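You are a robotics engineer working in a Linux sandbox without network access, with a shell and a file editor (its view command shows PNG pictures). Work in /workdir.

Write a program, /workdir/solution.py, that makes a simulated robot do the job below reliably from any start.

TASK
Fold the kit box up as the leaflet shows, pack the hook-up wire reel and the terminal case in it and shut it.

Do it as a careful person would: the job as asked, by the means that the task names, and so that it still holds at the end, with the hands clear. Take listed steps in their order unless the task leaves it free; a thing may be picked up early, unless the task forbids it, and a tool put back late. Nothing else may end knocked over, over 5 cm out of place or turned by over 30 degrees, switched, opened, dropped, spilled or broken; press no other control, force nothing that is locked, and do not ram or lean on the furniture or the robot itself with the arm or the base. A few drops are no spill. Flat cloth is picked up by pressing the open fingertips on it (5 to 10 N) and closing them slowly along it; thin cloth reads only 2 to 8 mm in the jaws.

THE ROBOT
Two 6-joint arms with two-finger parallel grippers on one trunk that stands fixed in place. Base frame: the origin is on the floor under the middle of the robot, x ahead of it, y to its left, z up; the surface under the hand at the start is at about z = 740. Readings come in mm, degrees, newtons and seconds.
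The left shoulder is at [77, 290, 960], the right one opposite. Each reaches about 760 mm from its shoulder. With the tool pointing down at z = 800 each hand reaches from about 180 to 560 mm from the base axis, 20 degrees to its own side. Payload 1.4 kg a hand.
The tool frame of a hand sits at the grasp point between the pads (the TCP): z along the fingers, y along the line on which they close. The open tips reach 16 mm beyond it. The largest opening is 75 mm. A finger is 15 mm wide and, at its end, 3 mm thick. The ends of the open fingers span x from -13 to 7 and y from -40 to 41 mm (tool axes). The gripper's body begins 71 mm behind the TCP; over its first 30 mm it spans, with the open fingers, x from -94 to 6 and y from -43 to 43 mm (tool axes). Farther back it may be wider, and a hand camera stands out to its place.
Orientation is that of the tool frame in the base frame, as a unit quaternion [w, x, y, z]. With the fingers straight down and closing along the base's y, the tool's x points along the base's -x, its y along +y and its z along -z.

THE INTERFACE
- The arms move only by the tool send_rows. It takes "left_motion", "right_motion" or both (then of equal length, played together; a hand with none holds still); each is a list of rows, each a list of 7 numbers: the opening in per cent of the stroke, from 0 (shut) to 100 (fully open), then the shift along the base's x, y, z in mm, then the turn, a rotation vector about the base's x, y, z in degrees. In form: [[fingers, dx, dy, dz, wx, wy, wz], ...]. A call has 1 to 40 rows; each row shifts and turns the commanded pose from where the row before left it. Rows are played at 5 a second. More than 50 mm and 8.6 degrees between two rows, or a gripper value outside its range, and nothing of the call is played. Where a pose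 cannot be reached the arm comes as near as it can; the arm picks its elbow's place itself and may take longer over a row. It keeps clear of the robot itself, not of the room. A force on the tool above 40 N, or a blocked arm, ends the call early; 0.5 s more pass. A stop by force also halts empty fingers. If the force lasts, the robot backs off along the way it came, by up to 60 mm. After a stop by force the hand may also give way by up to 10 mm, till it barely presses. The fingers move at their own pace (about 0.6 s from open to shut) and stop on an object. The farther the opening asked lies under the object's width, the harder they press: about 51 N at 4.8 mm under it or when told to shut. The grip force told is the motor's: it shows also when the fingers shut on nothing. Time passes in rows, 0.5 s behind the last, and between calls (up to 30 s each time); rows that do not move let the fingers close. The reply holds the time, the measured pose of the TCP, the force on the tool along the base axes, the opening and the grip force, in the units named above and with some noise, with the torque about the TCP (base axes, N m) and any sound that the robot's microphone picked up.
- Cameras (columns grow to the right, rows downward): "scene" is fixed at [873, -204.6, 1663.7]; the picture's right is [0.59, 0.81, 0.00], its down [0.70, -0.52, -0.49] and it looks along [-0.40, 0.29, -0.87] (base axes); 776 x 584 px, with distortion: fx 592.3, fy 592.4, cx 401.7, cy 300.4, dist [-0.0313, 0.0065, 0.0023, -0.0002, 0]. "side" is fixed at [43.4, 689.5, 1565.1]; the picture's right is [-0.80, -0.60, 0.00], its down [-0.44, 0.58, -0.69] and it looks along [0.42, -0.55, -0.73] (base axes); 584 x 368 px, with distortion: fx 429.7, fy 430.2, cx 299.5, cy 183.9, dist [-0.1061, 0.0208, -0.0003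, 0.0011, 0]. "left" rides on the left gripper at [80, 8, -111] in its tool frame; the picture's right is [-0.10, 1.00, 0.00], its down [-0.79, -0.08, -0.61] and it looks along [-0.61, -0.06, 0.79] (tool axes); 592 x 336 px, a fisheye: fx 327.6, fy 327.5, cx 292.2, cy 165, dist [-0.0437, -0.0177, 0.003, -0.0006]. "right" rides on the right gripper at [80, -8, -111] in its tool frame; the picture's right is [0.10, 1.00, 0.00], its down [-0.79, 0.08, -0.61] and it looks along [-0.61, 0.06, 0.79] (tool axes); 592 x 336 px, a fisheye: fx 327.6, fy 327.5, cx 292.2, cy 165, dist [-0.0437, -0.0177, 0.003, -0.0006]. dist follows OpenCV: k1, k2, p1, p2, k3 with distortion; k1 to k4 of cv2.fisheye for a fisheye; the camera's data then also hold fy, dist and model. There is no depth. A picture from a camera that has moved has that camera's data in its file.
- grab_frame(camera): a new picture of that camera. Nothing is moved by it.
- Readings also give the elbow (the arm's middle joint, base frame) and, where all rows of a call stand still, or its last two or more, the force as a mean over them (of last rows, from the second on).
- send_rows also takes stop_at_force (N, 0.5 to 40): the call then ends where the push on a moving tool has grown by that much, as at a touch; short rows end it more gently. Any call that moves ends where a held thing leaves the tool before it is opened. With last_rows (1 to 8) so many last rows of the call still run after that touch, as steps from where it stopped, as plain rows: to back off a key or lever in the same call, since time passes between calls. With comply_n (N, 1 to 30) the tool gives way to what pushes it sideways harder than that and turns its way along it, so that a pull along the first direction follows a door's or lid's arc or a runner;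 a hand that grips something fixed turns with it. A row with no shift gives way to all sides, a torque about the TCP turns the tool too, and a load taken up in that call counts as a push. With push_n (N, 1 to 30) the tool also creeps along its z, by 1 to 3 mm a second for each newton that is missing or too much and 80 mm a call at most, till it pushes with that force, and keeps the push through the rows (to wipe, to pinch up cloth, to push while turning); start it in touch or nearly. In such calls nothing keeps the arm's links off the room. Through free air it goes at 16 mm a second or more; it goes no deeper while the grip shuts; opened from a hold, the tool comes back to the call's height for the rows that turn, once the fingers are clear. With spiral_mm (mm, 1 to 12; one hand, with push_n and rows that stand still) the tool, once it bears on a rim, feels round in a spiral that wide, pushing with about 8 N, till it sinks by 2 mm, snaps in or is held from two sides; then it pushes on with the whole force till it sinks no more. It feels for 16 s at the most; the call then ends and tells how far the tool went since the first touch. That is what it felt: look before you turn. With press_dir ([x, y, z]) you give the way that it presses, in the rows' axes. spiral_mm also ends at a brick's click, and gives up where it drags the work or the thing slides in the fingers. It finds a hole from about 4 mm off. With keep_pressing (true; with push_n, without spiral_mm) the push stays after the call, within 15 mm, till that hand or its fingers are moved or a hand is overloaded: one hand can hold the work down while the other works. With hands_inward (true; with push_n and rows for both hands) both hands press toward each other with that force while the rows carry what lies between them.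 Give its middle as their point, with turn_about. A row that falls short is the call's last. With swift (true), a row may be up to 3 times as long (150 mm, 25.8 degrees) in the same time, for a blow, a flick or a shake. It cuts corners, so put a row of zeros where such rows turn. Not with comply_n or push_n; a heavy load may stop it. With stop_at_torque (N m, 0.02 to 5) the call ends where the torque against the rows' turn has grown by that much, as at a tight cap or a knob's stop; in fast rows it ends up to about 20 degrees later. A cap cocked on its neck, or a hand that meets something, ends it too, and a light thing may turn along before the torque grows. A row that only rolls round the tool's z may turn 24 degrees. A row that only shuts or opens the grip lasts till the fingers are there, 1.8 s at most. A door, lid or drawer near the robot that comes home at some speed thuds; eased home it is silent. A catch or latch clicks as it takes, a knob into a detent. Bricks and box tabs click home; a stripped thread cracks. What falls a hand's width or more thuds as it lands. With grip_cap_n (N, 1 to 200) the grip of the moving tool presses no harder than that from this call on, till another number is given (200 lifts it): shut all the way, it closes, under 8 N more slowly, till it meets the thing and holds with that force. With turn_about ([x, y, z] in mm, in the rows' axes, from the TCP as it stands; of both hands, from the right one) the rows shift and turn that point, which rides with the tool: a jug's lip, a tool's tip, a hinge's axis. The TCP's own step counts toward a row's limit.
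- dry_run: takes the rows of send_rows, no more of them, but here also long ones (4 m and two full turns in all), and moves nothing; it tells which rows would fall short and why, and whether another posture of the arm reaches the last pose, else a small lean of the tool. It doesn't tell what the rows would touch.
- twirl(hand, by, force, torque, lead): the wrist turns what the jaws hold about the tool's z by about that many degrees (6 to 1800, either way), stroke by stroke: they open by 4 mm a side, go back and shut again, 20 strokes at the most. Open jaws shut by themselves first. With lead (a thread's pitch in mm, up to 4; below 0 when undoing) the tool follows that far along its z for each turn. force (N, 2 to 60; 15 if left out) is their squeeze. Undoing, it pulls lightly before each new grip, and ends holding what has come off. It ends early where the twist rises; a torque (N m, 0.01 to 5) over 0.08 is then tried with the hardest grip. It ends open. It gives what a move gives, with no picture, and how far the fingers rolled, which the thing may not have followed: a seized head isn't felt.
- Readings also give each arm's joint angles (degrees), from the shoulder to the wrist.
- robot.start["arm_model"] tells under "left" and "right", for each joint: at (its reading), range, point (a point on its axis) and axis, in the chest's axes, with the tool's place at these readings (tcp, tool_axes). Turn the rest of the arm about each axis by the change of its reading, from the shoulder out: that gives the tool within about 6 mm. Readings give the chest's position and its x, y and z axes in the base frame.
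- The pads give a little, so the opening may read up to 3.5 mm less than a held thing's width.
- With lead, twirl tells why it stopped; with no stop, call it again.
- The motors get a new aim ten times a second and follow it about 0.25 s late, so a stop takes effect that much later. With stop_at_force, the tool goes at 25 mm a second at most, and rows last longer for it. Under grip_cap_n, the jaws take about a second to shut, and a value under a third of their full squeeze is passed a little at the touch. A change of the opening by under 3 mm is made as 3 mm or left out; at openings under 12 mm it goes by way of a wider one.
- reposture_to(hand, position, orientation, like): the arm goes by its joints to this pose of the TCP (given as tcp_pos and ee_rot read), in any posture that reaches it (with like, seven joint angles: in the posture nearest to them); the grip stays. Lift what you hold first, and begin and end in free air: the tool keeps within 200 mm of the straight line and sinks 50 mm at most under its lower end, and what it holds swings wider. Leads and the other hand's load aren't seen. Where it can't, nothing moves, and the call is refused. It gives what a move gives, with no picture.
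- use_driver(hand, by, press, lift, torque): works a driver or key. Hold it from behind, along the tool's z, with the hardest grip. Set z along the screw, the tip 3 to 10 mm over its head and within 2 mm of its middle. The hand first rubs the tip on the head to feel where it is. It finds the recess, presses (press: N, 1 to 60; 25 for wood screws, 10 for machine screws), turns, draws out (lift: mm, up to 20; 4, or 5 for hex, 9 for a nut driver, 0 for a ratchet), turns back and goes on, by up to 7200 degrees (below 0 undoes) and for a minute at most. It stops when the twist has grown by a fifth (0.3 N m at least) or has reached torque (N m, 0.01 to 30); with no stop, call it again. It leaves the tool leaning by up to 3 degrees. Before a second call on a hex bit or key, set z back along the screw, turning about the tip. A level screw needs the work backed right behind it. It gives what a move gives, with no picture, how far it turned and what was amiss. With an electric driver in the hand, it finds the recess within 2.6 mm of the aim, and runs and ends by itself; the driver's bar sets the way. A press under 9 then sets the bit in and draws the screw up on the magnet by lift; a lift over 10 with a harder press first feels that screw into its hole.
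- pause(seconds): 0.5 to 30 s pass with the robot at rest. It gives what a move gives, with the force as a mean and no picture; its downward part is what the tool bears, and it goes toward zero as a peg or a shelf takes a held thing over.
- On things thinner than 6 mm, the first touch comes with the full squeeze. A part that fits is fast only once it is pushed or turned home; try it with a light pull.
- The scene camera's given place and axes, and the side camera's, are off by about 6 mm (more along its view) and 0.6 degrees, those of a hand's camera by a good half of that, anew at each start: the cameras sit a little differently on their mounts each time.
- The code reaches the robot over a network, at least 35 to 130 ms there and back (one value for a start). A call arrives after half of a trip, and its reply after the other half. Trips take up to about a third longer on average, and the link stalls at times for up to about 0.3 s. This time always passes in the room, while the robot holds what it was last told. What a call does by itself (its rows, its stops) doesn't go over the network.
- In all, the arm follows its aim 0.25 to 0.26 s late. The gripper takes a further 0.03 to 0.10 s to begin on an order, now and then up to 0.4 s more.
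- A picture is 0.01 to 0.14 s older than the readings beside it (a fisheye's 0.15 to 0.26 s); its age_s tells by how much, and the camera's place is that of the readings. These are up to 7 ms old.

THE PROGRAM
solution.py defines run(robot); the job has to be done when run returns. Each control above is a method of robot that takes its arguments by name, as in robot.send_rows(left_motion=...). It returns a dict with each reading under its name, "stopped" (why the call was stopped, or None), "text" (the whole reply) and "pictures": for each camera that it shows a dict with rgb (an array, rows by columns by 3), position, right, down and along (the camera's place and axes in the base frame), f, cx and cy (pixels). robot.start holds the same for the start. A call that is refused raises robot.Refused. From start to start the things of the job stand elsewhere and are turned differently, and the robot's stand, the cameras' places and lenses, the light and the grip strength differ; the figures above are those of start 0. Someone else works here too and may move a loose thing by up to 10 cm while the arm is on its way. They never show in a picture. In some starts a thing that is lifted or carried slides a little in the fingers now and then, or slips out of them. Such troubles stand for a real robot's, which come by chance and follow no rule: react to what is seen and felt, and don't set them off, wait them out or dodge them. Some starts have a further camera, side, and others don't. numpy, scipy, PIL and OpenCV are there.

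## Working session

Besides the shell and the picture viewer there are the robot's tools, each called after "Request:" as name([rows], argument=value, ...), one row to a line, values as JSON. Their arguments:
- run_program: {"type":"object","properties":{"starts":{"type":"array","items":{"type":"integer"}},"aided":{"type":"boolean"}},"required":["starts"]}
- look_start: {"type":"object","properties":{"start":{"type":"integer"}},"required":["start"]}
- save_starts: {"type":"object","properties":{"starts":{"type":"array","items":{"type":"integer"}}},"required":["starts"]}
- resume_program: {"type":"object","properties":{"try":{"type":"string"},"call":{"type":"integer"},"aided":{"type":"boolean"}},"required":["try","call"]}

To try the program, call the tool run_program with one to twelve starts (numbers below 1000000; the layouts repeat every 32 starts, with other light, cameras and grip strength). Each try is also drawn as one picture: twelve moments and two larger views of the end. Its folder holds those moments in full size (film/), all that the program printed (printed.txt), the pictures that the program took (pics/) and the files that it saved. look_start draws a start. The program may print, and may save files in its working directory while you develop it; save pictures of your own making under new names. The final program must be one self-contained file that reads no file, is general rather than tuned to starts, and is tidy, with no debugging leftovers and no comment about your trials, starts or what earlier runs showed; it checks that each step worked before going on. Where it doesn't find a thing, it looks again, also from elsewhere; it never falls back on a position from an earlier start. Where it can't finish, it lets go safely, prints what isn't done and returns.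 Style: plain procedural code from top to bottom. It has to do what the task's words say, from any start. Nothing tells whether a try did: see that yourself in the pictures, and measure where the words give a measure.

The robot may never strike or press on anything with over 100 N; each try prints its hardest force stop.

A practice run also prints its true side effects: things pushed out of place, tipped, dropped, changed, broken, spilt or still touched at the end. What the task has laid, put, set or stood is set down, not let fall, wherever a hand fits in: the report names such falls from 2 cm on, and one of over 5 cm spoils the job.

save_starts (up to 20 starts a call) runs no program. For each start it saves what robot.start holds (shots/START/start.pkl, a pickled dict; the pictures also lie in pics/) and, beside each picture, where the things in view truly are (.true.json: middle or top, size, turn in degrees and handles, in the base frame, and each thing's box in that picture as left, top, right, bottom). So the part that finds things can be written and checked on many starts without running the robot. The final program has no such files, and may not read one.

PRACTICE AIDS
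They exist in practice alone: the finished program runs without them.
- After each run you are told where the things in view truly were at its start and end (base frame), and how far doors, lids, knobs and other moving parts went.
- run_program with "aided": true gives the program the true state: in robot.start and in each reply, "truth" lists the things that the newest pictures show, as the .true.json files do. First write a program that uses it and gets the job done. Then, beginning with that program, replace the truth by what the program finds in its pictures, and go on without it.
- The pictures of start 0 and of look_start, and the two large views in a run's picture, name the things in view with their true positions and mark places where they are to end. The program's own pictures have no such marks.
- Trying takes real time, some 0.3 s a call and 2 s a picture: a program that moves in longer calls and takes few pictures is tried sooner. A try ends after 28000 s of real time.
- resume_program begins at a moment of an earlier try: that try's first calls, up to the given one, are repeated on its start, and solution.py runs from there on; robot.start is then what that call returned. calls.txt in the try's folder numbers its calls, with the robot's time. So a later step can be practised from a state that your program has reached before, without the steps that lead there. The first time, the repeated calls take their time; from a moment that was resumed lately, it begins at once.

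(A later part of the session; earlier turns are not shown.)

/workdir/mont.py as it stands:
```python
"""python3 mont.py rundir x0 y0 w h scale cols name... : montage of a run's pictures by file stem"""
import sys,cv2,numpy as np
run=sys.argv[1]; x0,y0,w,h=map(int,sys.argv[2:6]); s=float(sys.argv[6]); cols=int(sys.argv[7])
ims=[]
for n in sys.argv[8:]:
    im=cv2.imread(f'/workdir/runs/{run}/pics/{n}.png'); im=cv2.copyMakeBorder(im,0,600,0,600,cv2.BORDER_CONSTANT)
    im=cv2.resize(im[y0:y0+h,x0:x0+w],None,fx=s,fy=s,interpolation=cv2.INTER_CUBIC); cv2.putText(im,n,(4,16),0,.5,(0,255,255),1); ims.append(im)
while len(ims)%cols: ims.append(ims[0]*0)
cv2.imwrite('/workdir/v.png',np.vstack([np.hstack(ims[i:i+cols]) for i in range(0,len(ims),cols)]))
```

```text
truly, at the end (base frame, mm): kit box middle [412.0, -6.0, 741.0], turned -94.0 degrees; hook-up wire reel middle [413.0, -40.0, 752.0], turned -75.0 degrees; kit box inside top [414.0, -6.0, 743.0], turned -94.0 degrees; terminal case middle [415.0, 30.0, 752.0], turned 86.0 degrees; kit box right side middle [406.0, -87.0, 766.0], turned to 89.7 degrees (shut 90.0, open 0.0); kit box right lid wing middle [412.0, -81.0, 769.0], turned to 96.7 degrees (shut 90.0, open 0.0); kit box right front ear middle [345.0, -53.0, 766.0], turned to 89.6 degrees (shut 90.0, open 0.0); kit box left front ear middle [353.0, 51.0, 766.0], turned to 89.6 degrees (shut 90.0, open 0.0); kit box left side middle [419.0, 76.0, 766.0], turned to 89.7 degrees (shut 90.0, open 0.0); kit box left lid wing middle [423.0, 69.0, 769.0], turned to 93.9 degrees (shut 90.0, open 0.0); kit box wall top middle [349.0, -1.0, 790.0], turned to 89.0 degrees (shut 90.0, open 0.0); kit box right back ear middle [471.0, -65.0, 766.0], turned to 89.4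 degrees (shut 90.0, open 0.0); kit box front wall middle [346.0, -1.0, 766.0], turned to 89.4 degrees (shut 90.0, open 0.0); kit box inner wall middle [353.0, -1.0, 766.0], turned to 90.2 degrees (shut 90.0, open 0.0); kit box lid flap middle [357.0, -1.0, 764.0], turned to 84.5 degrees (shut 90.0, open 0.0); kit box lid middle [419.0, -6.0, 786.0], turned to 95.2 degrees (shut 90.0, open 0.0)
truly, parts that move: kit box right front ear turns from 90 (shut) to 0 (open) degrees: -0 at the start, -13.8 to 150.5 on the way, 89.6 at the end; kit box right side turns from 90 (shut) to 0 (open) degrees: -0 at the start, -0 to 141.2 on the way, 89.7 at the end; kit box inner wall turns from 90 (shut) to 0 (open) degrees: 0 at the start, 0 to 107.4 on the way, 90.2 at the end; kit box wall top turns from 90 (shut) to 0 (open) degrees: -0 at the start, -0 to 97.8 on the way, 89 at the end; kit box left front ear turns from 90 (shut) to 0 (open) degrees: -0 at the start, -17.6 to 151.2 on the way, 89.6 at the end; kit box front wall turns from 90 (shut) to 0 (open) degrees: -0 at the start, -0 to 91.9 on the way, 89.4 at the end; kit box right back ear turns from 90 (shut) to 0 (open) degrees: 0 at the start, -13.8 to 148.3 on the way, 89.4 at the end; kit box left side turns from 90 (shut) to 0 (open) degrees: -0 at the start, -0 to 142.5 on the way, 89.7 at the end
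The box is folded, packed and shut.

start 1018: the program ran to its end; ended at 851 s after 403 calls; force stops 0; side effects: none; picture: runs/077_start1018/film.png
truly, at the start (base frame, mm): kit box middle [412.0, 110.0, 741.0], turned -89.0 degrees; hook-up wire reel middle [328.0, -179.0, 749.0], turned -95.0 degrees; kit box inside top [414.0, 110.0, 743.0], turned -89.0 degrees; terminal case middle [302.0, 286.0, 749.0], turned -80.0 degrees; kit box left front ear middle [319.0, 214.0, 741.0], turned to -0.0 degrees (shut 90.0, open 0.0); kit box left side middle [411.0, 215.0, 741.0], turned to -0.0 degrees (shut 90.0, open 0.0); kit box front wall middle [322.0, 109.0, 741.0], turned to -0.0 degrees (shut 90.0, open 0.0); kit box wall top middle [294.0, 109.0, 741.0], turned to -0.0 degrees (shut 90.0, open 0.0); kit box right front ear middle [321.0, 3.0, 741.0], turned to -0.0 degrees (shut 90.0, open 0.0); kit box left back ear middle [502.0, 216.0, 741.0], turned to 0.0 degrees (shut 90.0, open 0.0); kit box inner wall middle [267.0, 108.0, 741.0], turned to 0.0 degrees (shut 90.0, open 0.0); kit box back wall middle [503.0, 111.0, 741.0], turned to -0.0 degrees (shut 90.0, open 0.0); kit box right side middle [414.0, 4.0, 741.0], turned to -0.0 degrees (shut 90.0, open 0.0); kit box left lid wing middle [591.0, 207.0, 741.0], turned to 0.0 degrees (shut 90.0, open 0.0); kit box lid middle [589.0, 112.0, 741.0], turned to -0.0 degrees (shut 90.0, open 0.0); kit box right back ear middle [504.0, 5.0, 741.0], turned to 0.0 degrees (shut 90.0, open 0.0)
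truly, at the end (base frame, mm): kit box middle [398.0, -19.0, 741.0], turned -95.0 degrees; hook-up wire reel middle [397.0, -53.0, 752.0], turned -87.0 degrees; kit box inside top [400.0, -19.0, 743.0], turned -95.0 degrees; terminal case middle [403.0, 12.0, 752.0], turned -94.0 degrees; kit box right side middle [391.0, -100.0, 766.0], turned to 89.7 degrees (shut 90.0, open 0.0); kit box right lid wing middle [397.0, -94.0, 768.0], turned to 95.8 degrees (shut 90.0, open 0.0); kit box right front ear middle [331.0, -66.0, 766.0], turned to 89.6 degrees (shut 90.0, open 0.0); kit box left front ear middle [339.0, 38.0, 765.0], turned to 89.6 degrees (shut 90.0, open 0.0); kit box left side middle [405.0, 62.0, 766.0], turned to 90.1 degrees (shut 90.0, open 0.0); kit box left lid wing middle [409.0, 55.0, 768.0], turned to 96.2 degrees (shut 90.0, open 0.0); kit box wall top middle [335.0, -14.0, 790.0], turned to 89.2 degrees (shut 90.0, open 0.0); kit box right back ear middle [457.0, -79.0, 766.0], turned to 89.4 degrees (shut 90.0, open 0.0); kit box front wall middle [331.0, -13.0, 766.0], turned to 89.4 degrees (shut 90.0, open 0.0); kit box inner wall middle [339.0, -14.0, 766.0], turned to 89.9 degrees (shut 90.0, open 0.0); kit box lid flap middle [343.0, -14.0, 764.0], turned to 84.4 degrees (shut 90.0, open 0.0); kit box lid middle [405.0, -20.0, 786.0], turned to 95.3 degrees (shut 90.0, open 0.0)
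truly, parts that move: kit box left front ear turns from 90 (shut) to 0 (open) degrees: -0 at the start, -19 to 149.4 on the way, 89.6 at the end; kit box left side turns from 90 (shut) to 0 (open) degrees: -0 at the start, -0 to 143 on the way, 90.1 at the end; kit box front wall turns from 90 (shut) to 0 (open) degrees: -0 at the start, -0 to 91.1 on the way, 89.4 at the end; kit box wall top turns from 90 (shut) to 0 (open) degrees: -0 at the start, -0 to 98.1 on the way, 89.2 at the end; kit box right front ear turns from 90 (shut) to 0 (open) degrees: -0 at the start, -19.6 to 148.9 on the way, 89.6 at the end; kit box left back ear turns from 90 (shut) to 0 (open) degrees: 0 at the start, -19 to 149.5 on the way, 89.4 at the end; kit box inner wall turns from 90 (shut) to 0 (open) degrees: 0 at the start, 0 to 106.4 on the way, 89.9 at the end; kit box back wall turns from 90 (shut) to 0 (open) degrees: -0 at the start, -0.8 to 90.5 on the way, 87.6 at the end
The box is folded, packed and shut.

start 1019: the program ran to its end; ended at 860 s after 403 calls; force stops 0; side effects: none; picture: runs/077_start1019/film.png
truly, at the start (base frame, mm): kit box middle [397.0, -43.0, 741.0], turned -50.0 degrees; hook-up wire reel middle [379.0, -276.0, 749.0], turned -78.0 degrees; kit box inside top [398.0, -42.0, 743.0], turned -50.0 degrees; terminal case middle [382.0, 205.0, 749.0], turned -96.0 degrees; kit box left side middle [330.0, 38.0, 741.0], turned to -0.0 degrees (shut 90.0, open 0.0); kit box right front ear middle [393.0, -183.0, 741.0], turned to -0.0 degrees (shut 90.0, open 0.0); kit box left back ear middle [399.0, 95.0, 741.0], turned to 0.0 degrees (shut 90.0, open 0.0); kit box inner wall middle [285.0, -136.0, 741.0],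 turned to 0.0 degrees (shut 90.0, open 0.0); kit box wall top middle [306.0, -119.0, 741.0], turned to -0.0 degrees (shut 90.0, open 0.0); kit box front wall middle [327.0, -101.0, 741.0], turned to -0.0 degrees (shut 90.0, open 0.0); kit box left front ear middle [259.0, -21.0, 741.0], turned to -0.0 degrees (shut 90.0, open 0.0); kit box right side middle [464.0, -125.0, 741.0], turned to -0.0 degrees (shut 90.0, open 0.0); kit box back wall middle [467.0, 15.0, 741.0], turned to -0.0 degrees (shut 90.0, open 0.0); kit box left lid wing middle [474.0, 144.0, 741.0], turned to 0.0 degrees (shut 90.0, open 0.0); kit box lid middle [533.0, 69.0, 741.0], turned to -0.0 degrees (shut 90.0, open 0.0); kit box right back ear middle [534.0, -67.0, 741.0], turned to 0.0 degrees (shut 90.0, open 0.0)
truly, at the end (base frame, mm): kit box middle [413.0, -13.0, 741.0], turned -96.0 degrees; kit box inside top [415.0, -13.0, 743.0], turned -96.0 degrees; terminal case middle [417.0, 21.0, 752.0], turned -95.0 degrees; kit box right side middle [405.0, -94.0, 766.0], turned to 89.8 degrees (shut 90.0, open 0.0); kit box right lid wing middle [411.0, -88.0, 768.0], turned to 96.4 degrees (shut 90.0, open 0.0); kit box right front ear middle [345.0, -58.0, 766.0], turned to 89.6 degrees (shut 90.0, open 0.0); kit box left front ear middle [356.0, 46.0, 766.0], turned to 89.6 degrees (shut 90.0, open 0.0); kit box left side middle [422.0, 69.0, 766.0], turned to 89.9 degrees (shut 90.0, open 0.0); kit box left lid wing middle [426.0, 63.0, 768.0], turned to 91.9 degrees (shut 90.0, open 0.0); kit box wall top middle [350.0, -6.0, 790.0], turned to 88.8 degrees (shut 90.0, open 0.0); kit box right back ear middle [471.0, -74.0, 766.0], turned to 89.5 degrees (shut 90.0, open 0.0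); kit box front wall middle [347.0, -5.0, 766.0], turned to 89.4 degrees (shut 90.0, open 0.0); kit box inner wall middle [354.0, -6.0, 766.0], turned to 90.3 degrees (shut 90.0, open 0.0); kit box lid flap middle [358.0, -7.0, 763.0], turned to 84.2 degrees (shut 90.0, open 0.0); kit box lid middle [420.0, -13.0, 786.0], turned to 95.5 degrees (shut 90.0, open 0.0); kit box left back ear middle [482.0, 35.0, 766.0], turned to 89.4 degrees (shut 90.0, open 0.0)
truly, parts that move: kit box left side turns from 90 (shut) to 0 (open) degrees: -0 at the start, -0 to 140.7 on the way, 89.9 at the end; kit box right front ear turns from 90 (shut) to 0 (open) degrees: -0 at the start, -17.5 to 147.1 on the way, 89.6 at the end; kit box left back ear turns from 90 (shut) to 0 (open) degrees: 0 at the start, -12.9 to 149.9 on the way, 89.4 at the end; kit box inner wall turns from 90 (shut) to 0 (open) degrees: 0 at the start, 0 to 110.1 on the way, 90.3 at the end; kit box wall top turns from 90 (shut) to 0 (open) degrees: -0 at the start, -0 to 96.5 on the way, 88.8 at the end; kit box front wall turns from 90 (shut) to 0 (open) degrees: -0 at the start, -0 to 91.8 on the way, 89.4 at the end; kit box left front ear turns from 90 (shut) to 0 (open) degrees: -0 at the start, -12.9 to 152.1 on the way, 89.6 at the end; kit box right side turns from 90 (shut) to 0 (open) degrees: -0 at the start, -0 to 142.4 on the way, 89.8 at the end
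The box is folded, packed and shut.

start 1020: the program ran to its end; ended at 871 s after 421 calls; force stops 0; side effects: none; picture: runs/077_start1020/film.png
truly, at the start (base frame, mm): kit box middle [363.0, -56.0, 741.0], turned -100.0 degrees; hook-up wire reel middle [360.0, -267.0, 749.0], turned -83.0 degrees; kit box inside top [365.0, -56.0, 743.0], turned -100.0 degrees; terminal case middle [391.0, 222.0, 749.0], turned -119.0 degrees; kit box right side middle [345.0, -160.0, 741.0], turned to -0.0 degrees (shut 90.0, open 0.0); kit box right front ear middle [254.0, -144.0, 741.0], turned to -0.0 degrees (shut 90.0, open 0.0); kit box right back ear middle [434.0, -175.0, 741.0], turned to 0.0 degrees (shut 90.0, open 0.0); kit box front wall middle [273.0, -40.0, 741.0], turned to -0.0 degrees (shut 90.0, open 0.0); kit box back wall middle [452.0, -71.0, 741.0], turned to -0.0 degrees (shut 90.0, open 0.0); kit box right lid wing middle [524.0, -179.0, 741.0], turned to 0.0 degrees (shut 90.0, open 0.0); kit box wall top middle [247.0, -36.0, 741.0], turned to -0.0 degrees (shut 90.0, open 0.0); kit box inner wall middle [220.0, -31.0, 741.0], turned to -0.0 degrees (shut 90.0, open 0.0); kit box lid middle [537.0, -85.0, 741.0], turned to -0.0 degrees (shut 90.0, open 0.0); yellow patch lead middle [320.0, 658.0, 742.0]; yellow plug middle [427.0, 634.0, 746.0], turned -90.0 degrees; kit box left side middle [381.0, 48.0, 741.0], turned to -0.0 degrees (shut 90.0, open 0.0)
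truly, at the end (base frame, mm): kit box middle [395.0, -18.0, 741.0], turned -96.0 degrees; hook-up wire reel middle [389.0, -52.0, 752.0], turned -59.0 degrees; kit box inside top [397.0, -18.0, 743.0], turned -96.0 degrees; terminal case middle [400.0, 16.0, 752.0], turned 84.0 degrees; kit box right side middle [387.0, -99.0, 766.0], turned to 89.8 degrees (shut 90.0, open 0.0); kit box right lid wing middle [392.0, -93.0, 768.0], turned to 96.1 degrees (shut 90.0, open 0.0); kit box right front ear middle [327.0, -63.0, 766.0], turned to 89.6 degrees (shut 90.0, open 0.0); kit box left front ear middle [338.0, 40.0, 765.0], turned to 89.6 degrees (shut 90.0, open 0.0); kit box left side middle [404.0, 63.0, 766.0], turned to 91.5 degrees (shut 90.0, open 0.0); kit box left lid wing middle [408.0, 57.0, 768.0], turned to 95.0 degrees (shut 90.0, open 0.0); kit box wall top middle [332.0, -11.0, 790.0], turned to 88.2 degrees (shut 90.0, open 0.0); kit box right back ear middle [452.0, -79.0, 766.0], turned to 89.6 degrees (shut 90.0, open 0.0); kit box front wall middle [329.0, -11.0, 766.0], turned to 89.4 degrees (shut 90.0, open 0.0); kit box inner wall middle [336.0, -11.0, 766.0], turned to 91.0 degrees (shut 90.0, open 0.0); kit box lid middle [402.0, -19.0, 786.0], turned to 95.5 degrees (shut 90.0, open 0.0); kit box lid flap middle [340.0, -12.0, 763.0], turned to 84.2 degrees (shut 90.0, open 0.0)
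truly, parts that move: kit box right side turns from 90 (shut) to 0 (open) degrees: -0 at the start, -0 to 142.9 on the way, 89.8 at the end; kit box right front ear turns from 90 (shut) to 0 (open) degrees: -0 at the start, -18.7 to 147.5 on the way, 89.6 at the end; kit box right back ear turns from 90 (shut) to 0 (open) degrees: 0 at the start, -18.7 to 148.9 on the way, 89.6 at the end; kit box front wall turns from 90 (shut) to 0 (open) degrees: -0 at the start, -0 to 91.2 on the way, 89.4 at the end; kit box back wall turns from 90 (shut) to 0 (open) degrees: -0 at the start, -1 to 90.5 on the way, 87.6 at the end; kit box right lid wing turns from 90 (shut) to 0 (open) degrees: 0 at the start, -4.2 to 162.9 on the way, 96.1 at the end; kit box wall top turns from 90 (shut) to 0 (open) degrees: -0 at the start, -0 to 98.1 on the way, 88.2 at the end; kit box inner wall turns from 90 (shut) to 0 (open) degrees: -0 at the start, -0 to 107.9 on the way, 91 at the end
Setback in trying to pack the case: stopped in row 11 (left hand): the held thing left the tool; the commanded pose is now the measured one.
The box is folded, packed and shut.

start 1021: the program ran to its end; ended at 829 s after 379 calls; force stops 0; side effects: none; picture: runs/077_start1021/film.png
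truly, at the start (base frame, mm): kit box middle [343.0, 55.0, 741.0], turned -115.0 degrees; hook-up wire reel middle [337.0, -143.0, 749.0], turned -113.0 degrees; kit box inside top [344.0, 54.0, 743.0], turned -115.0 degrees; terminal case middle [302.0, 286.0, 749.0], turned -77.0 degrees; kit box left front ear middle [303.0, 190.0, 741.0], turned to -0.0 degrees (shut 90.0, open 0.0); kit box left side middle [387.0, 151.0, 741.0], turned to -0.0 degrees (shut 90.0, open 0.0); kit box front wall middle [260.0, 93.0, 741.0], turned to -0.0 degrees (shut 90.0, open 0.0); kit box wall top middle [235.0, 105.0, 741.0], turned to -0.0 degrees (shut 90.0, open 0.0); kit box left back ear middle [469.0, 113.0, 741.0], turned to 0.0 degrees (shut 90.0, open 0.0); kit box inner wall middle [211.0, 116.0, 741.0], turned to 0.0 degrees (shut 90.0, open 0.0); orange workshop t-shirt middle [559.0, -438.0, 776.0], its own corners (two of the hem, then the upper outer ends) [[564.0, -358.0, 742.0], [582.0, -434.0, 741.0], [461.0, -455.0, 741.0], [632.0, -378.0, 743.0]], the middle of its top edge [507.0, -529.0, 742.0], 17% lying open; kit box back wall middle [425.0, 17.0, 741.0], turned to -0.0 degrees (shut 90.0, open 0.0); kit box left lid wing middle [545.0, 66.0, 741.0], turned to 0.0 degrees (shut 90.0, open 0.0); kit box leaflet middle [641.0, 455.0, 873.0], turned -72.0 degrees; kit box right front ear middle [214.0, -2.0, 741.0], turned to -0.0 degrees (shut 90.0, open 0.0); kit box right side middle [298.0, -41.0, 741.0], turned to -0.0 degrees (shut 90.0, open 0.0)
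truly, at the end (base frame, mm): kit box middle [403.0, -15.0, 741.0], turned -94.0 degrees; hook-up wire reel middle [403.0, -51.0, 752.0], turned -113.0 degrees; terminal case middle [409.0, 18.0, 752.0], turned -94.0 degrees; kit box right side middle [397.0, -97.0, 766.0], turned to 89.8 degrees (shut 90.0, open 0.0); kit box right lid wing middle [402.0, -90.0, 768.0], turned to 96.2 degrees (shut 90.0, open 0.0); kit box left side middle [409.0, 66.0, 766.0], turned to 90.2 degrees (shut 90.0, open 0.0); kit box left front ear middle [344.0, 42.0, 765.0], turned to 89.6 degrees (shut 90.0, open 0.0); kit box left lid wing middle [414.0, 61.0, 768.0], turned to 92.0 degrees (shut 90.0, open 0.0); kit box wall top middle [340.0, -10.0, 790.0], turned to 88.7 degrees (shut 90.0, open 0.0); kit box right back ear middle [462.0, -74.0, 766.0], turned to 89.5 degrees (shut 90.0, open 0.0); orange workshop t-shirt middle [559.0, -438.0, 776.0], its own corners (two of the hem, then the upper outer ends) [[564.0, -358.0, 742.0], [582.0, -434.0, 741.0], [461.0, -455.0, 741.0], [632.0, -378.0, 743.0]], the middle of its top edge [507.0, -529.0, 742.0], 17% lying open; kit box front wall middle [336.0, -10.0, 766.0], turned to 89.4 degrees (shut 90.0, open 0.0); kit box inner wall middle [344.0, -11.0, 766.0], turned to 90.4 degrees (shut 90.0, open 0.0); kit box lid flap middle [348.0, -11.0, 763.0], turned to 84.2 degrees (shut 90.0, open 0.0); kit box lid middle [410.0, -16.0, 786.0], turned to 95.5 degrees (shut 90.0, open 0.0); kit box left back ear middle [471.0, 34.0, 765.0], turned to 89.4 degrees (shut 90.0, open 0.0)
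truly, parts that move: kit box left front ear turns from 90 (shut) to 0 (open) degrees: -0 at the start, -14.2 to 150 on the way, 89.6 at the end; kit box left side turns from 90 (shut) to 0 (open) degrees: -0 at the start, -0 to 141.4 on the way, 90.2 at the end; kit box front wall turns from 90 (shut) to 0 (open) degrees: -0 at the start, -0 to 91.2 on the way, 89.4 at the end; kit box wall top turns from 90 (shut) to 0 (open) degrees: -0 at the start, -0 to 96.4 on the way, 88.7 at the end; kit box left back ear turns from 90 (shut) to 0 (open) degrees: 0 at the start, -14.2 to 150 on the way, 89.4 at the end; kit box inner wall turns from 90 (shut) to 0 (open) degrees: 0 at the start, 0 to 107.3 on the way, 90.4 at the end; kit box back wall turns from 90 (shut) to 0 (open) degrees: -0 at the start, -0.8 to 90.5 on the way, 87.6 at the end; kit box left lid wing turns from 90 (shut) to 0 (open) degrees: 0 at the start, -0.2 to 162.1 on the way, 92 at the end
The box is folded, packed and shut.

start 1022: the program ran to its end; ended at 800 s after 387 calls; force stops 0; side effects: none; picture: runs/077_start1022/film.png
truly, at the start (base frame, mm): kit box middle [344.0, 39.0, 741.0], turned -122.0 degrees; hook-up wire reel middle [293.0, -147.0, 749.0], turned -105.0 degrees; kit box inside top [345.0, 38.0, 743.0], turned -122.0 degrees; terminal case middle [292.0, 307.0, 749.0], turned -122.0 degrees; kit box left front ear middle [322.0, 178.0, 741.0], turned to -0.0 degrees (shut 90.0, open 0.0); kit box left side middle [400.0, 128.0, 741.0], turned to -0.0 degrees (shut 90.0, open 0.0); kit box front wall middle [267.0, 87.0, 741.0], turned to -0.0 degrees (shut 90.0, open 0.0); kit box wall top middle [244.0, 102.0, 741.0], turned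 to -0.0 degrees (shut 90.0, open 0.0); kit box inner wall middle [221.0, 116.0, 741.0], turned to 0.0 degrees (shut 90.0, open 0.0); kit box left back ear middle [476.0, 80.0, 741.0], turned to 0.0 degrees (shut 90.0, open 0.0); kit box back wall middle [420.0, -9.0, 741.0], turned to -0.0 degrees (shut 90.0, open 0.0); kit box right front ear middle [209.0, -1.0, 741.0], turned to -0.0 degrees (shut 90.0, open 0.0); kit box right side middle [287.0, -50.0, 741.0], turned to -0.0 degrees (shut 90.0, open 0.0); kit box left lid wing middle [546.0, 24.0, 741.0], turned to 0.0 degrees (shut 90.0, open 0.0); orange workshop t-shirt middle [559.0, -438.0, 776.0], its own corners (two of the hem, then the upper outer ends) [[564.0, -358.0, 742.0], [582.0, -434.0, 741.0], [461.0, -455.0, 741.0], [632.0, -378.0, 743.0]], the middle of its top edge [507.0, -529.0, 742.0], 17% lying open; kit box lid middle [493.0, -55.0, 741.0], turned to -0.0 degrees (shut 90.0, open 0.0)
truly, at the end (base frame, mm): kit box middle [403.0, -16.0, 741.0], turned -96.0 degrees; hook-up wire reel middle [402.0, -50.0, 752.0], turned -108.0 degrees; kit box inside top [405.0, -16.0, 743.0], turned -96.0 degrees; terminal case middle [407.0, 18.0, 752.0], turned 84.0 degrees; kit box right side middle [395.0, -97.0, 766.0], turned to 89.7 degrees (shut 90.0, open 0.0); kit box right lid wing middle [401.0, -91.0, 768.0], turned to 97.0 degrees (shut 90.0, open 0.0); kit box right front ear middle [335.0, -62.0, 766.0], turned to 89.6 degrees (shut 90.0, open 0.0); kit box left front ear middle [345.0, 42.0, 766.0], turned to 89.6 degrees (shut 90.0, open 0.0); kit box left side middle [411.0, 65.0, 766.0], turned to 89.7 degrees (shut 90.0, open 0.0); kit box left lid wing middle [416.0, 58.0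, 768.0], turned to 95.7 degrees (shut 90.0, open 0.0); kit box wall top middle [340.0, -10.0, 790.0], turned to 88.5 degrees (shut 90.0, open 0.0); kit box right back ear middle [461.0, -77.0, 766.0], turned to 89.6 degrees (shut 90.0, open 0.0); kit box front wall middle [337.0, -9.0, 766.0], turned to 89.4 degrees (shut 90.0, open 0.0); kit box inner wall middle [344.0, -10.0, 766.0], turned to 90.7 degrees (shut 90.0, open 0.0); kit box lid flap middle [348.0, -11.0, 763.0], turned to 84.2 degrees (shut 90.0, open 0.0); kit box lid middle [410.0, -17.0, 786.0], turned to 95.4 degrees (shut 90.0, open 0.0)
truly, parts that move: kit box left front ear turns from 90 (shut) to 0 (open) degrees: -0 at the start, -16.3 to 151.1 on the way, 89.6 at the end; kit box left side turns from 90 (shut) to 0 (open) degrees: -0 at the start, -0 to 142 on the way, 89.7 at the end; kit box front wall turns from 90 (shut) to 0 (open) degrees: -0 at the start, -0 to 91.2 on the way, 89.4 at the end; kit box wall top turns from 90 (shut) to 0 (open) degrees: -0 at the start, -0 to 97.8 on the way, 88.5 at the end; kit box inner wall turns from 90 (shut) to 0 (open) degrees: 0 at the start, 0 to 107.4 on the way, 90.7 at the end; kit box left back ear turns from 90 (shut) to 0 (open) degrees: 0 at the start, -16.3 to 149.9 on the way, 89.4 at the end; kit box back wall turns from 90 (shut) to 0 (open) degrees: -0 at the start, -0.8 to 90.5 on the way, 87.6 at the end; kit box right front ear turns from 90 (shut) to 0 (open) degrees: -0 at the start, -19.7 to 150.7 on the way, 89.6 at the end
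The box is folded, packed and shut.

start 1023: the program ran to its end; ended at 790 s after 375 calls; force stops 0; side effects: none; picture: runs/077_start1023/film.png
truly, at the start (base frame, mm): kit box middle [424.0, 15.0, 741.0], turned -103.0 degrees; hook-up wire reel middle [290.0, -246.0, 749.0], turned -111.0 degrees; kit box inside top [426.0, 14.0, 743.0], turned -103.0 degrees; terminal case middle [311.0, 224.0, 749.0], turned -85.0 degrees; kit box right front ear middle [310.0, -67.0, 741.0], turned to -0.0 degrees (shut 90.0, open 0.0); kit box left front ear middle [358.0, 138.0, 741.0], turned to -0.0 degrees (shut 90.0, open 0.0); kit box right side middle [400.0, -88.0, 741.0], turned to -0.0 degrees (shut 90.0, open 0.0); kit box left side middle [448.0, 118.0, 741.0], turned to -0.0 degrees (shut 90.0, open 0.0); kit box front wall middle [335.0, 35.0, 741.0], turned to -0.0 degrees (shut 90.0, open 0.0); kit box wall top middle [309.0, 42.0, 741.0], turned to -0.0 degrees (shut 90.0, open 0.0); kit box inner wall middle [283.0, 48.0, 741.0], turned to 0.0 degrees (shut 90.0, open 0.0); kit box right back ear middle [488.0, -109.0, 741.0], turned to 0.0 degrees (shut 90.0, open 0.0); kit box left back ear middle [536.0, 97.0, 741.0], turned to 0.0 degrees (shut 90.0, open 0.0); kit box back wall middle [512.0, -6.0, 741.0], turned to -0.0 degrees (shut 90.0, open 0.0); kit box right lid wing middle [577.0, -119.0, 741.0], turned to 0.0 degrees (shut 90.0, open 0.0); kit box lid middle [596.0, -25.0, 741.0], turned to -0.0 degrees (shut 90.0, open 0.0)
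truly, at the end (base frame, mm): kit box middle [392.0, -24.0, 741.0], turned -94.0 degrees; hook-up wire reel middle [392.0, -60.0, 752.0], turned -92.0 degrees; kit box inside top [393.0, -24.0, 743.0], turned -94.0 degrees; terminal case middle [395.0, 12.0, 752.0], turned -94.0 degrees; kit box right side middle [386.0, -105.0, 766.0], turned to 89.7 degrees (shut 90.0, open 0.0); kit box right lid wing middle [392.0, -99.0, 769.0], turned to 96.3 degrees (shut 90.0, open 0.0); kit box right front ear middle [325.0, -72.0, 766.0], turned to 89.6 degrees (shut 90.0, open 0.0); kit box wall top middle [328.0, -19.0, 790.0], turned to 88.4 degrees (shut 90.0, open 0.0); kit box left side middle [397.0, 58.0, 766.0], turned to 89.7 degrees (shut 90.0, open 0.0); kit box left front ear middle [332.0, 33.0, 766.0], turned to 89.6 degrees (shut 90.0, open 0.0); kit box left lid wing middle [402.0, 52.0, 769.0], turned to 94.4 degrees (shut 90.0, open 0.0); kit box right back ear middle [451.0, -82.0, 766.0], turned to 89.4 degrees (shut 90.0, open 0.0); kit box front wall middle [325.0, -19.0, 766.0], turned to 89.4 degrees (shut 90.0, open 0.0); kit box inner wall middle [332.0, -20.0, 766.0], turned to 90.7 degrees (shut 90.0, open 0.0); kit box lid flap middle [337.0, -20.0, 765.0], turned to 85.0 degrees (shut 90.0, open 0.0); kit box lid middle [399.0, -24.0, 787.0], turned to 94.7 degrees (shut 90.0, open 0.0)
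truly, parts that move: kit box right front ear turns from 90 (shut) to 0 (open) degrees: -0 at the start, -19 to 147.8 on the way, 89.6 at the end; kit box left front ear turns from 90 (shut) to 0 (open) degrees: -0 at the start, -20.2 to 148.1 on the way, 89.6 at the end; kit box right side turns from 90 (shut) to 0 (open) degrees: -0 at the start, -0 to 143 on the way, 89.7 at the end; kit box left side turns from 90 (shut) to 0 (open) degrees: -0 at the start, -0 to 143.5 on the way, 89.7 at the end; kit box front wall turns from 90 (shut) to 0 (open) degrees: -0 at the start, -0 to 91.2 on the way, 89.4 at the end; kit box wall top turns from 90 (shut) to 0 (open) degrees: -0 at the start, -0 to 97.5 on the way, 88.4 at the end; kit box inner wall turns from 90 (shut) to 0 (open) degrees: 0 at the start, 0 to 108.1 on the way, 90.7 at the end; kit box right back ear turns from 90 (shut) to 0 (open) degrees: 0 at the start, -19 to 150.1 on the way, 89.4 at the end
The box is folded, packed and shut.
```

View /workdir/runs/077_start1013/film.png

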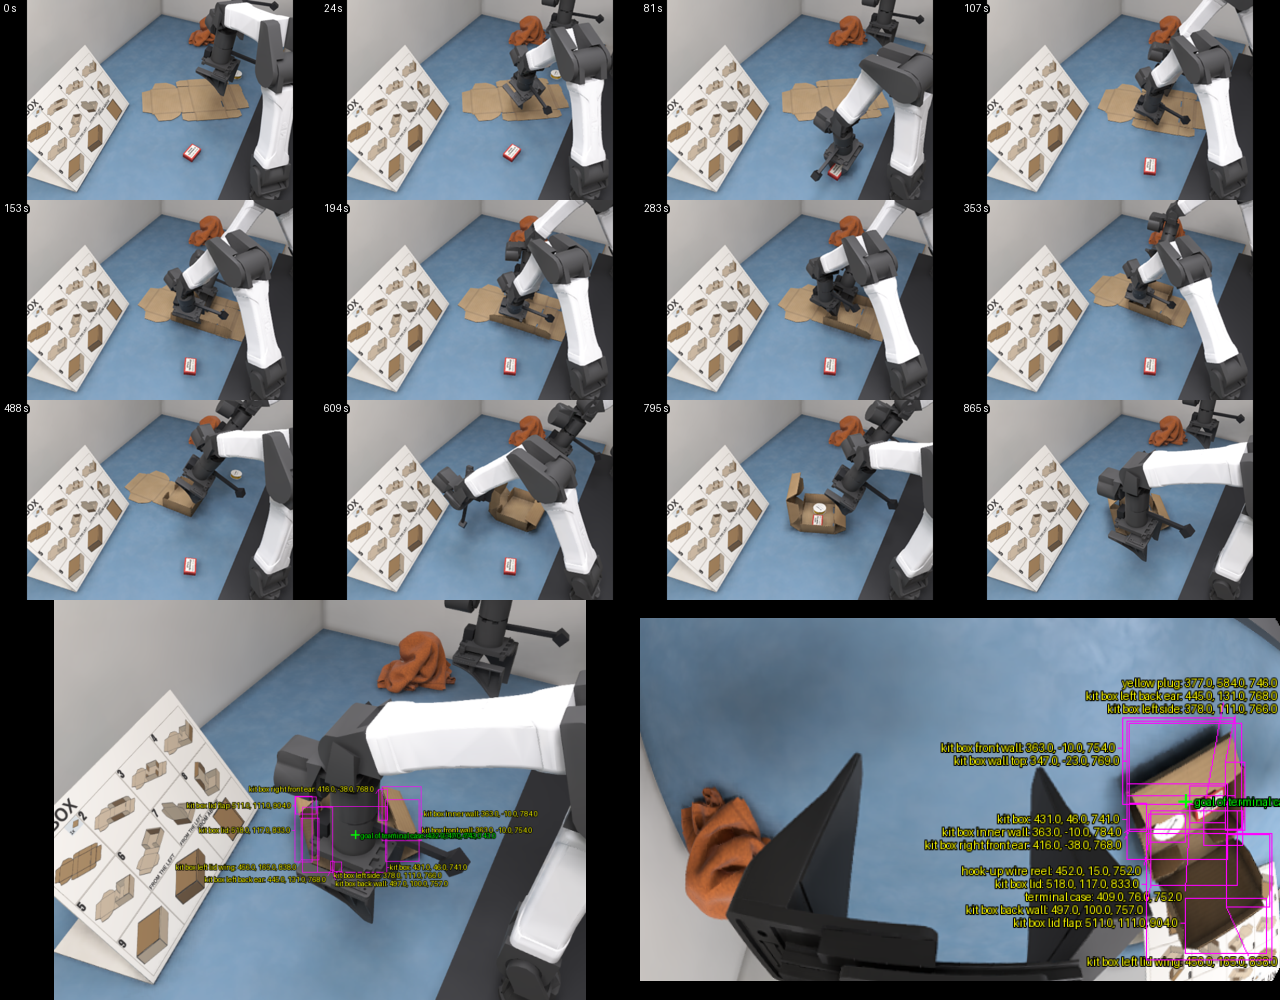

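```bash
cd /workdir; grep -n "^def fold_ear" task.py; sed -n 420,640p task.py
```

```text
476:def fold_ear(h, end):
    S.unsure = [name], range(0, 110, 15)
    move({h: [way(vec(0, 130, 110), lean(out=8), 40, side=h)]})
    press_base(-h, 18)
    for _ in range(4):
        if fold(name) < 9.5:
            prise_side(h, 10 - S.again % 2)
    check(fold(name) >= 9.5, f"the {name} doesn't come off the table")
    if fold(name) < 22:
        bend_side(h, 60)
        look(h, WIDE)
    bend_side(h, 142, hold=11)
    for ear in ("front ear", "back ear"):
        expect(part(h, ear), -8, 3)
    view_side(h)
    lift_off(-h)
    check(fold(name) > 81, f"the {name} doesn't stay up")


def bulge(R, normal, rise):
    """How far the shut fingers stand out from their tips' middle toward a wall that reaches up by rise."""
    corners = np.array([[x, y, 0] for x in (-5.5, 5.5) for y in (-3, 3)]) @ R.T
    edges = np.array([[-0.76, 0, -1], [-0.76, 0, -1], [0, -0.28, -1], [0, 0.28, -1]]) @ R.T
    return (np.r_[corners, corners + edges * (rise - corners[:, 2:]) / edges[:, 2:]] @ normal).max()


def push_ear(h, end, name):
    """Swings the ear at one end of a side inward, so far that it will spring back to a right angle.

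    The finger begins low on the ear, where it doesn't tip the side over."""
    start = fold(name)

    def tip(angle, force, gap=0, height=0):
        R = lean(out=np.interp(angle, [40, 130], [30, 10]), back=np.interp(angle, [20, 80], [12, 33] if end < 0 else [15, 0]),
                 roll=15 * (end > 0))
        radial, normal = vec(end * cos(angle), -sin(angle), 0), vec(-end * sin(angle), -cos(angle), 0)
        z = np.interp(angle, [0, 30, 70, 100], [9, 15, 26, 29] if end < 0 else [9, 13, 19, 22])
        point = vec(63.3 * end, 82, z + height) + 45 * radial - (1.5 + bulge(R, normal, 45 - z) + gap) * normal
        return way(point, R, 0, force * (normal + radial * np.interp(angle, [90, 120], [0, 0.6])), side=h)

    move({h: [tip(start, 0, 15, 60), tip(start, 0, 15, 10), tip(start, 0, 10)]}, speed=15, spin=8)
    arc = 10, 25, 40, 50, 65, 75, 90, 100, 110, 120, 130, 140, 149 - end
    move({h: [tip(a, 2 if a < 30 else 1.2) for a in arc if a > start]}, speed=7, rest=1)
    S.robot.pause(seconds=6)
    probe("held")
    move({h: [tip(a, 0) for a in (125, 103, 86)] + [tip(86, 0, 6, 50)]}, speed=12)
    expect(name, 88, 5)


def straighten_side(h):
    """Stands a side upright again that its ears have drawn outward."""
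    R = lean(out=30, back=12)
    move({h: [way(vec(-15, 110, 80), R, 0, side=h), way(vec(-15, 110, 36), R, 0, side=h)]}, speed=15, spin=8)
    move({h: [way(vec(-15, 85, 36), R, 0, (0, -2.5, 0), side=h)]}, speed=7, rest=1)
    move({h: [way(vec(-15, 105, 40), R, 0, side=h)]}, speed=10)


def fold_ear(h, end):
    """Folds an ear in, unless it stands as it should."""
    name = part(h, "front ear" if end < 0 else "back ear")
    if fold(name) > 81 + end and fold(part(h, "side")) > 79:
        return
    bring_box(425 if end < 0 else 345)
    S.unsure = [name], range(0, 110, 15)
    move({h: [way(vec(0, 130, 110), lean(out=27), 0, side=h)]})
    press_base(-h, 14)
    push_ear(h, end, name)
    straighten_side(h)
    view_side(h)
    lift_off(-h)
    check(fold(name) > 81 + end, f"the {name} doesn't stay in")


def ready_front(x):
    """Makes sure that both front ears are in and that the tray stands at a distance x."""
    for h in (RIGHT, LEFT):
        fold_ear(h, FRONT_END)
    bring_box(x)


def tip_tray():
    """Tips the tray forward by one side, so that the table starts the front wall's fold."""
    if fold("front wall") > 14:
        return
    ready_front(425)
    h, out = RIGHT, 90 - fold("right side")
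    S.unsure = ["front wall"], (0, 10, 20, 35)
    grip, crease = vec(-42, 81.5 + 14 * sin(out), 14), vec(-66.6, 81.5, 1.5)

    def tipped(angle, width=0, force=0, torque=0, height=0):
        Q = ry(-angle)
        lever, F = Q @ (grip - crease), vec(0, 0, -force)
        return way(crease + lever + [0, height * sin(out), height], Q @ ry(12) @ lean(out=out), width, F,
                   torque=np.cross(-lever / 1000, F) - [0, torque, 0], side=h)

    move({-h: [park(-h)], h: [tipped(0, 26, height=110)]}, spin=8)
    move({h: [tipped(0, 26, height=50)]}, rest=1)
    look(h)
    move({h: [tipped(0, 26)]}, speed=10)
    move({h: [tipped(0)]}, rest=4)
    check_pinch(h)
    move({h: [tipped(0, 0, 10)] + [tipped(a, 0, 10, 0.3) for a in (10, 18, 25, 38, 45)]}, spin=4, rest=1)
    probe("tipped")
    check_pinch(h)
    slipped = np.linalg.norm(lag(h)) > 12
    move({h: [tipped(a, 0, 3) for a in np.linspace(45, 0, 7)] + [tipped(0, height=3)]}, spin=5)
    S.x[BOX] = bench(448)
    move({h: [tipped(0, height=3), tipped(0)]}, speed=6, rest=1)
    above = way(vec(-50, 70, 120), lean(out=15, back=10), 75, side=h)
    move({h: [tipped(0, 26), tipped(0, 26), tipped(0, 26, height=10), above]}, rest=1)
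    expect("front wall", 20, 2)
    doubt_box(4, 2)
    look(h, WIDE)
    check(not slipped, "the tray has slipped in the fingers")
    check(fold("front wall") > 14, "the front wall doesn't stand off the table")


ACROSS = lean(out=27, roll=90)
FRONT = ["front wall", "wall top", "inner wall"]


def on_inner(wall, top, inner, r):
    """A point on the inner wall's outer face, and the direction into that face."""
    slopes = np.cumsum([wall, top, inner])
    normal = vec(sin(slopes[2]), 0, cos(slopes[2]))
    return vec(-66.6 - cos(slopes) @ [48, 6.9, r], 22, 1.5 + sin(slopes) @ [48, 6.9, r]) - 1.5 * normal, normal


def roll_front():
    """Raises the front wall with the left hand and rolls its top over the ears, while the right one holds the base."""
    h, start = LEFT, [fold(name) for name in FRONT]

    def tip(wall, top, inner, force, width=52, gap=0, height=0):
        slope = wall + top + inner
        tilt = np.interp(slope, [20, 60, 170, 240], [14, 22, 18, 3])
        point, normal = on_inner(wall, top, inner, 30)
        if slope < 85:
            point = on_inner(wall, top, inner, 44.5)[0] + 14.5 * vec(sin(tilt - 17), 0, -cos(tilt - 17))
        radial = vec(-normal[2], 0, normal[0])
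        point = point + [-np.interp(slope, [160, 200], [3, 0]) - gap, 0, height + 2 * (slope > 130)]
        push = normal - radial * np.interp(slope, [20, 65], [1.1, 0])
        return way(point, ry(-tilt) @ ACROSS, width, force * push, 1, side=h)

    move({h: [way(vec(-120, 60, 120), ACROSS, 14, side=h)]}, spin=8)
    press_base(-h, 19, (7, 26))
    move({h: [tip(*start, 0, 14, gap=8, height=60), tip(*start, 0, 14, gap=8)]}, speed=15)
    for stages in ([(*start, 0, 14), (30, 4, 4, 1.3, 14), (45, 8, 8, 2.3, 14), (60, 8, 8, 2.3, 14), (75, 8, 8, 2.4, 14),
                    (88, 8, 8, 2.7, 26)],
                   [(90, 15, 10, 4.2, 38), (90, 35, 12, 4.2)],
                   [(90, 52, 15, 4.2, 52, 3), (90, 68, 19, 4.2, 52, 3)]):
        move({h: [tip(*np.maximum(stage[:3], start), *stage[3:]) for stage in stages]}, speed=5, rest=1)
        probe(str(stages[-1]))
        check(np.linalg.norm(lag(h)) < 15, "the finger has lost the front wall")
    for back in (0, 12, -2, 18, 0, 18, 0):  # rocks the inner wall till it passes between the sides
        move({h: [tip(90, 88, 18, 5, gap=back)]}, speed=4, rest=1)
        probe(f"back {back}")
        if lag(h)[2] < 6:
            break
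    move({h: [tip(90, 93, 30, 4.5, 48), tip(90, 93, 50, 4.5, 40)]}, speed=5, rest=1)
    probe("down")
    check(abs(lag(h)[2]) < 14, "the inner wall doesn't come down")
    lift_off(-h)
    move({-h: [park(-h)]})


def clinch_front():
    """Squeezes the inner wall against the front wall with the left hand, and pushes its tabs down into their slots."""
    h = LEFT

    def jaws(width, z=14, down=0):
        return way(vec(-68.5 + max(width, 11) / 2, 22, z), lean(out=20, roll=90), width, (0, 0, -down), side=h)

    move({h: [jaws(38, 24, 2), jaws(36, 14, 2)]}, speed=4, spin=4, rest=1)
    probe("deep")
    move({h: [jaws(24, down=2), jaws(16, down=2), jaws(0)]}, speed=2, rest=4)
    move({h: [jaws(0)]}, rest=4, grip_cap_n=18)
    probe("squeezed")
    check(6 < width_of(h) < 14, "the inner wall hasn't come down inside")
    for name, angle in (("front wall", 90), ("wall top", 80), ("inner wall", 100), ("left side", 89), ("right side", 89),
                        ("left front ear", 90), ("right front ear", 90)):
        expect(name, angle, 3)
    for down in (17, 21, 25, 28):
        move({h: [jaws(0, down=down)]}, ramp=3, rest=2)
        probe(f"down {down}")
        if S.clicks >= 2:
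            break
    move({h: [jaws(0, 10)]}, rest=2, grip_cap_n=200)
    move({h: [jaws(30, 10)]}, rest=2)
    move({h: [jaws(30, 110)]}, rest=1)
    resync(h)


def press_front(v):
    """Presses on the wall top with the width of the fingertips across it; tells whether it bore them."""
    h = RIGHT

    def tip(z, down=0):
        return way(vec(-62.5, v, z), lean(out=15, back=3), 0, (0, 0, -down), side=h)

    move({h: [tip(110)], -h: [park(-h)]}, spin=8, rest=1)
    doubt_box(6, 3)
    look(h, WIDE)
    move({h: [tip(65)]})
    move({h: [tip(53), tip(52, 23)]}, speed=4, rest=3)
    probe("pressed")
    note("pressed", h)
    borne = lag(h)[2] > -12
    move({h: [tip(52), tip(110)]}, rest=1)
    return borne


def lock_front():
    """Rolls the front wall and presses its top till both tabs of the inner wall have clicked into their slots."""
    if not S.clicks or fold("wall top") + fold("inner wall") < 140:
        if fold("front wall") < 60:
            tip_tray()
            ready_front(448)
        S.clicks = 0
        S.unsure = FRONT, ((5, 0, 0), (20, 0, 0), (45, 0, 0), (48, 25, 5), (48, 50, 10), (48, 50, 35), (48, 50, 60),
                           (88, 90, 50), (90, 85, 95))
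        roll_front()
        clinch_front()
```

```bash
cd /workdir && sed -n 640,700p task.py; python3 - <<'E'
import glob,json,os
calls=[l.split() for l in open('runs/077_start1013/calls.txt')]
g=[c for c in calls if c[3]=='grab_frame']
fs=sorted(glob.glob('runs/077_start1013/pics/*.png'))
fs=[f for f in fs if not os.path.basename(f).startswith('000')]
print(len(g),len(fs))
for c,f in list(zip(g,fs))[-48:]: print(c[0],c[1],os.path.basename(f)[:-4],end=' | ')
E
```

```text
        clinch_front()
    borne = 0
    for v in (0, -40, 40):
        if not borne or S.clicks < 2:
            borne += press_front(v)
    check(borne == 3 or borne and S.clicks >= 2, "the inner wall hasn't gone home")
    for name in FRONT:
        expect(name, 90, 1)
    for h in NAME:
        expect(part(h, "back ear"), fold(part(h, "back ear")), 3)
    view_box()


# ---------------------------------------------------------------- the lid

BACK = ["back wall", "lid"]
WALL, LID = 50, 46  # the angles at which the lid is held upright


def on_lid(h, name, spot, R, wall, lid, tab, width, force=(0, 0, 0), bend=0, tilt=0, off=0, finger=0):
    """A waypoint that rides on the lid, a wing or the flap, for the angles of back wall, lid and that tab.

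    spot is given on the flat blank's left half, R for the upright lid; bend is a torque about the tab's crease."""
    k, angles = PARTS.index(name), np.zeros(len(PARTS))
    angles[[k, PARTS.index("back wall"), PARTS.index("lid")]] = tab, wall, lid
    Rs, ts = panel_frames(angles)
    R = Rs[k] @ ry(90) @ R
    torque = bend * Rs[k] @ CREASE_AXIS[k] - [0, tilt, 0]
    return way(ts[k] + Rs[k] @ spot - off * R[:, 2], R, width, force, finger, torque, side=h)


def on_wing(h, wall, lid, wing, width, **load):
    return on_lid(h, "left lid wing", vec(198, 102, 0), lean(out=44, roll=90), wall, lid, wing, width, **load)


def over_edge(h, v, depth, spare, force=(0, 0, 0), wall=WALL):
    """The jaws over the lid's side edge: one fingertip by depth in front of the lid, the other by spare behind it."""
    return on_lid(h, "lid", vec(186.5, v, depth), lean(out=68, roll=90), wall, LID, 0, depth + spare, force, finger=-1)


def pinch(h, jaws, start=75):
    """Takes hold of the card's edge; jaws gives the waypoint for an opening and a distance off."""
    move({h: [jaws(50, start)]}, spin=8)
    move({h: [jaws(50, 0)]}, speed=12)
    move({h: [jaws(0, 0)]}, rest=4)
    probe("pinched")
    check_pinch(h)


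def let_go(*hands):
    """Opens the jaws and draws them back along the fingers."""
    poses = {h: here(h)[:2] for h in hands}
    move({h: [(p - off * R[:, 2], R, 30, np.zeros(6)) for off in (0, 0, 0, 60)] for h, (p, R) in poses.items()}, speed=15)


def braced(h, path, **options):
    """Moves a hand while the other stays where it is and bears the reaction."""
    p, R, width, _ = here(-h)
    loads = [-np.r_[load[:3], load[3:] + np.cross((at - p) / 1000, load[:3])] for at, _, _, load in path]
    move({h: path, -h: [(p, R, width, load) for load in loads]}, **options)

90 90
146 264.7 174_right | 159 301.6 190_left | 163 308.3 194_right | 168 317.7 200_right | 180 352.9 214_right | 193 389.9 228_left | 197 397.3 233_right | 204 412.8 240_right | 227 462.9 266_right | 232 470.8 271_right | 237 479.1 276_right | 242 488.5 282_left | 243 488.7 283_right | 246 492.2 286_left | 258 521.4 299_left | 268 546.9 310_left | 269 547.0 311_right | 289 603.5 332_right | 290 604.6 333_left | 313 667.1 358_left | 314 667.9 359_right | 330 715.6 377_left | 331 715.8 378_right | 333 718.1 380_right | 335 719.6 382_right | 337 721.0 384_right | 346 735.2 393_right | 348 738.7 395_left | 350 740.7 397_left | 352 742.5 399_left | 361 759.4 409_left | 363 763.0 411_left | 364 763.1 412_right | 373 781.3 421_left | 380 795.4 429_left | 381 797.5 430_right | 383 799.1 432_left | 384 799.2 433_right | 387 802.8 436_right | 392 812.0 441_right | 401 830.2 450_left | 408 842.5 458_left | 409 842.6 459_right | 411 844.0 461_left | 412 844.1 462_right | 414 846.2 464_left | 415 846.3 465_right | 417 854.2 467_left | 
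```

```bash
cd /workdir && python3 mont.py 077_start1013 0 0 592 336 0.7 3 266_right 271_right 276_right 282_left 283_right 310_left 332_right 358_left 377_left 409_left 411_left 412_right 421_left 429_left 430_right
```

```text
(no output)
```

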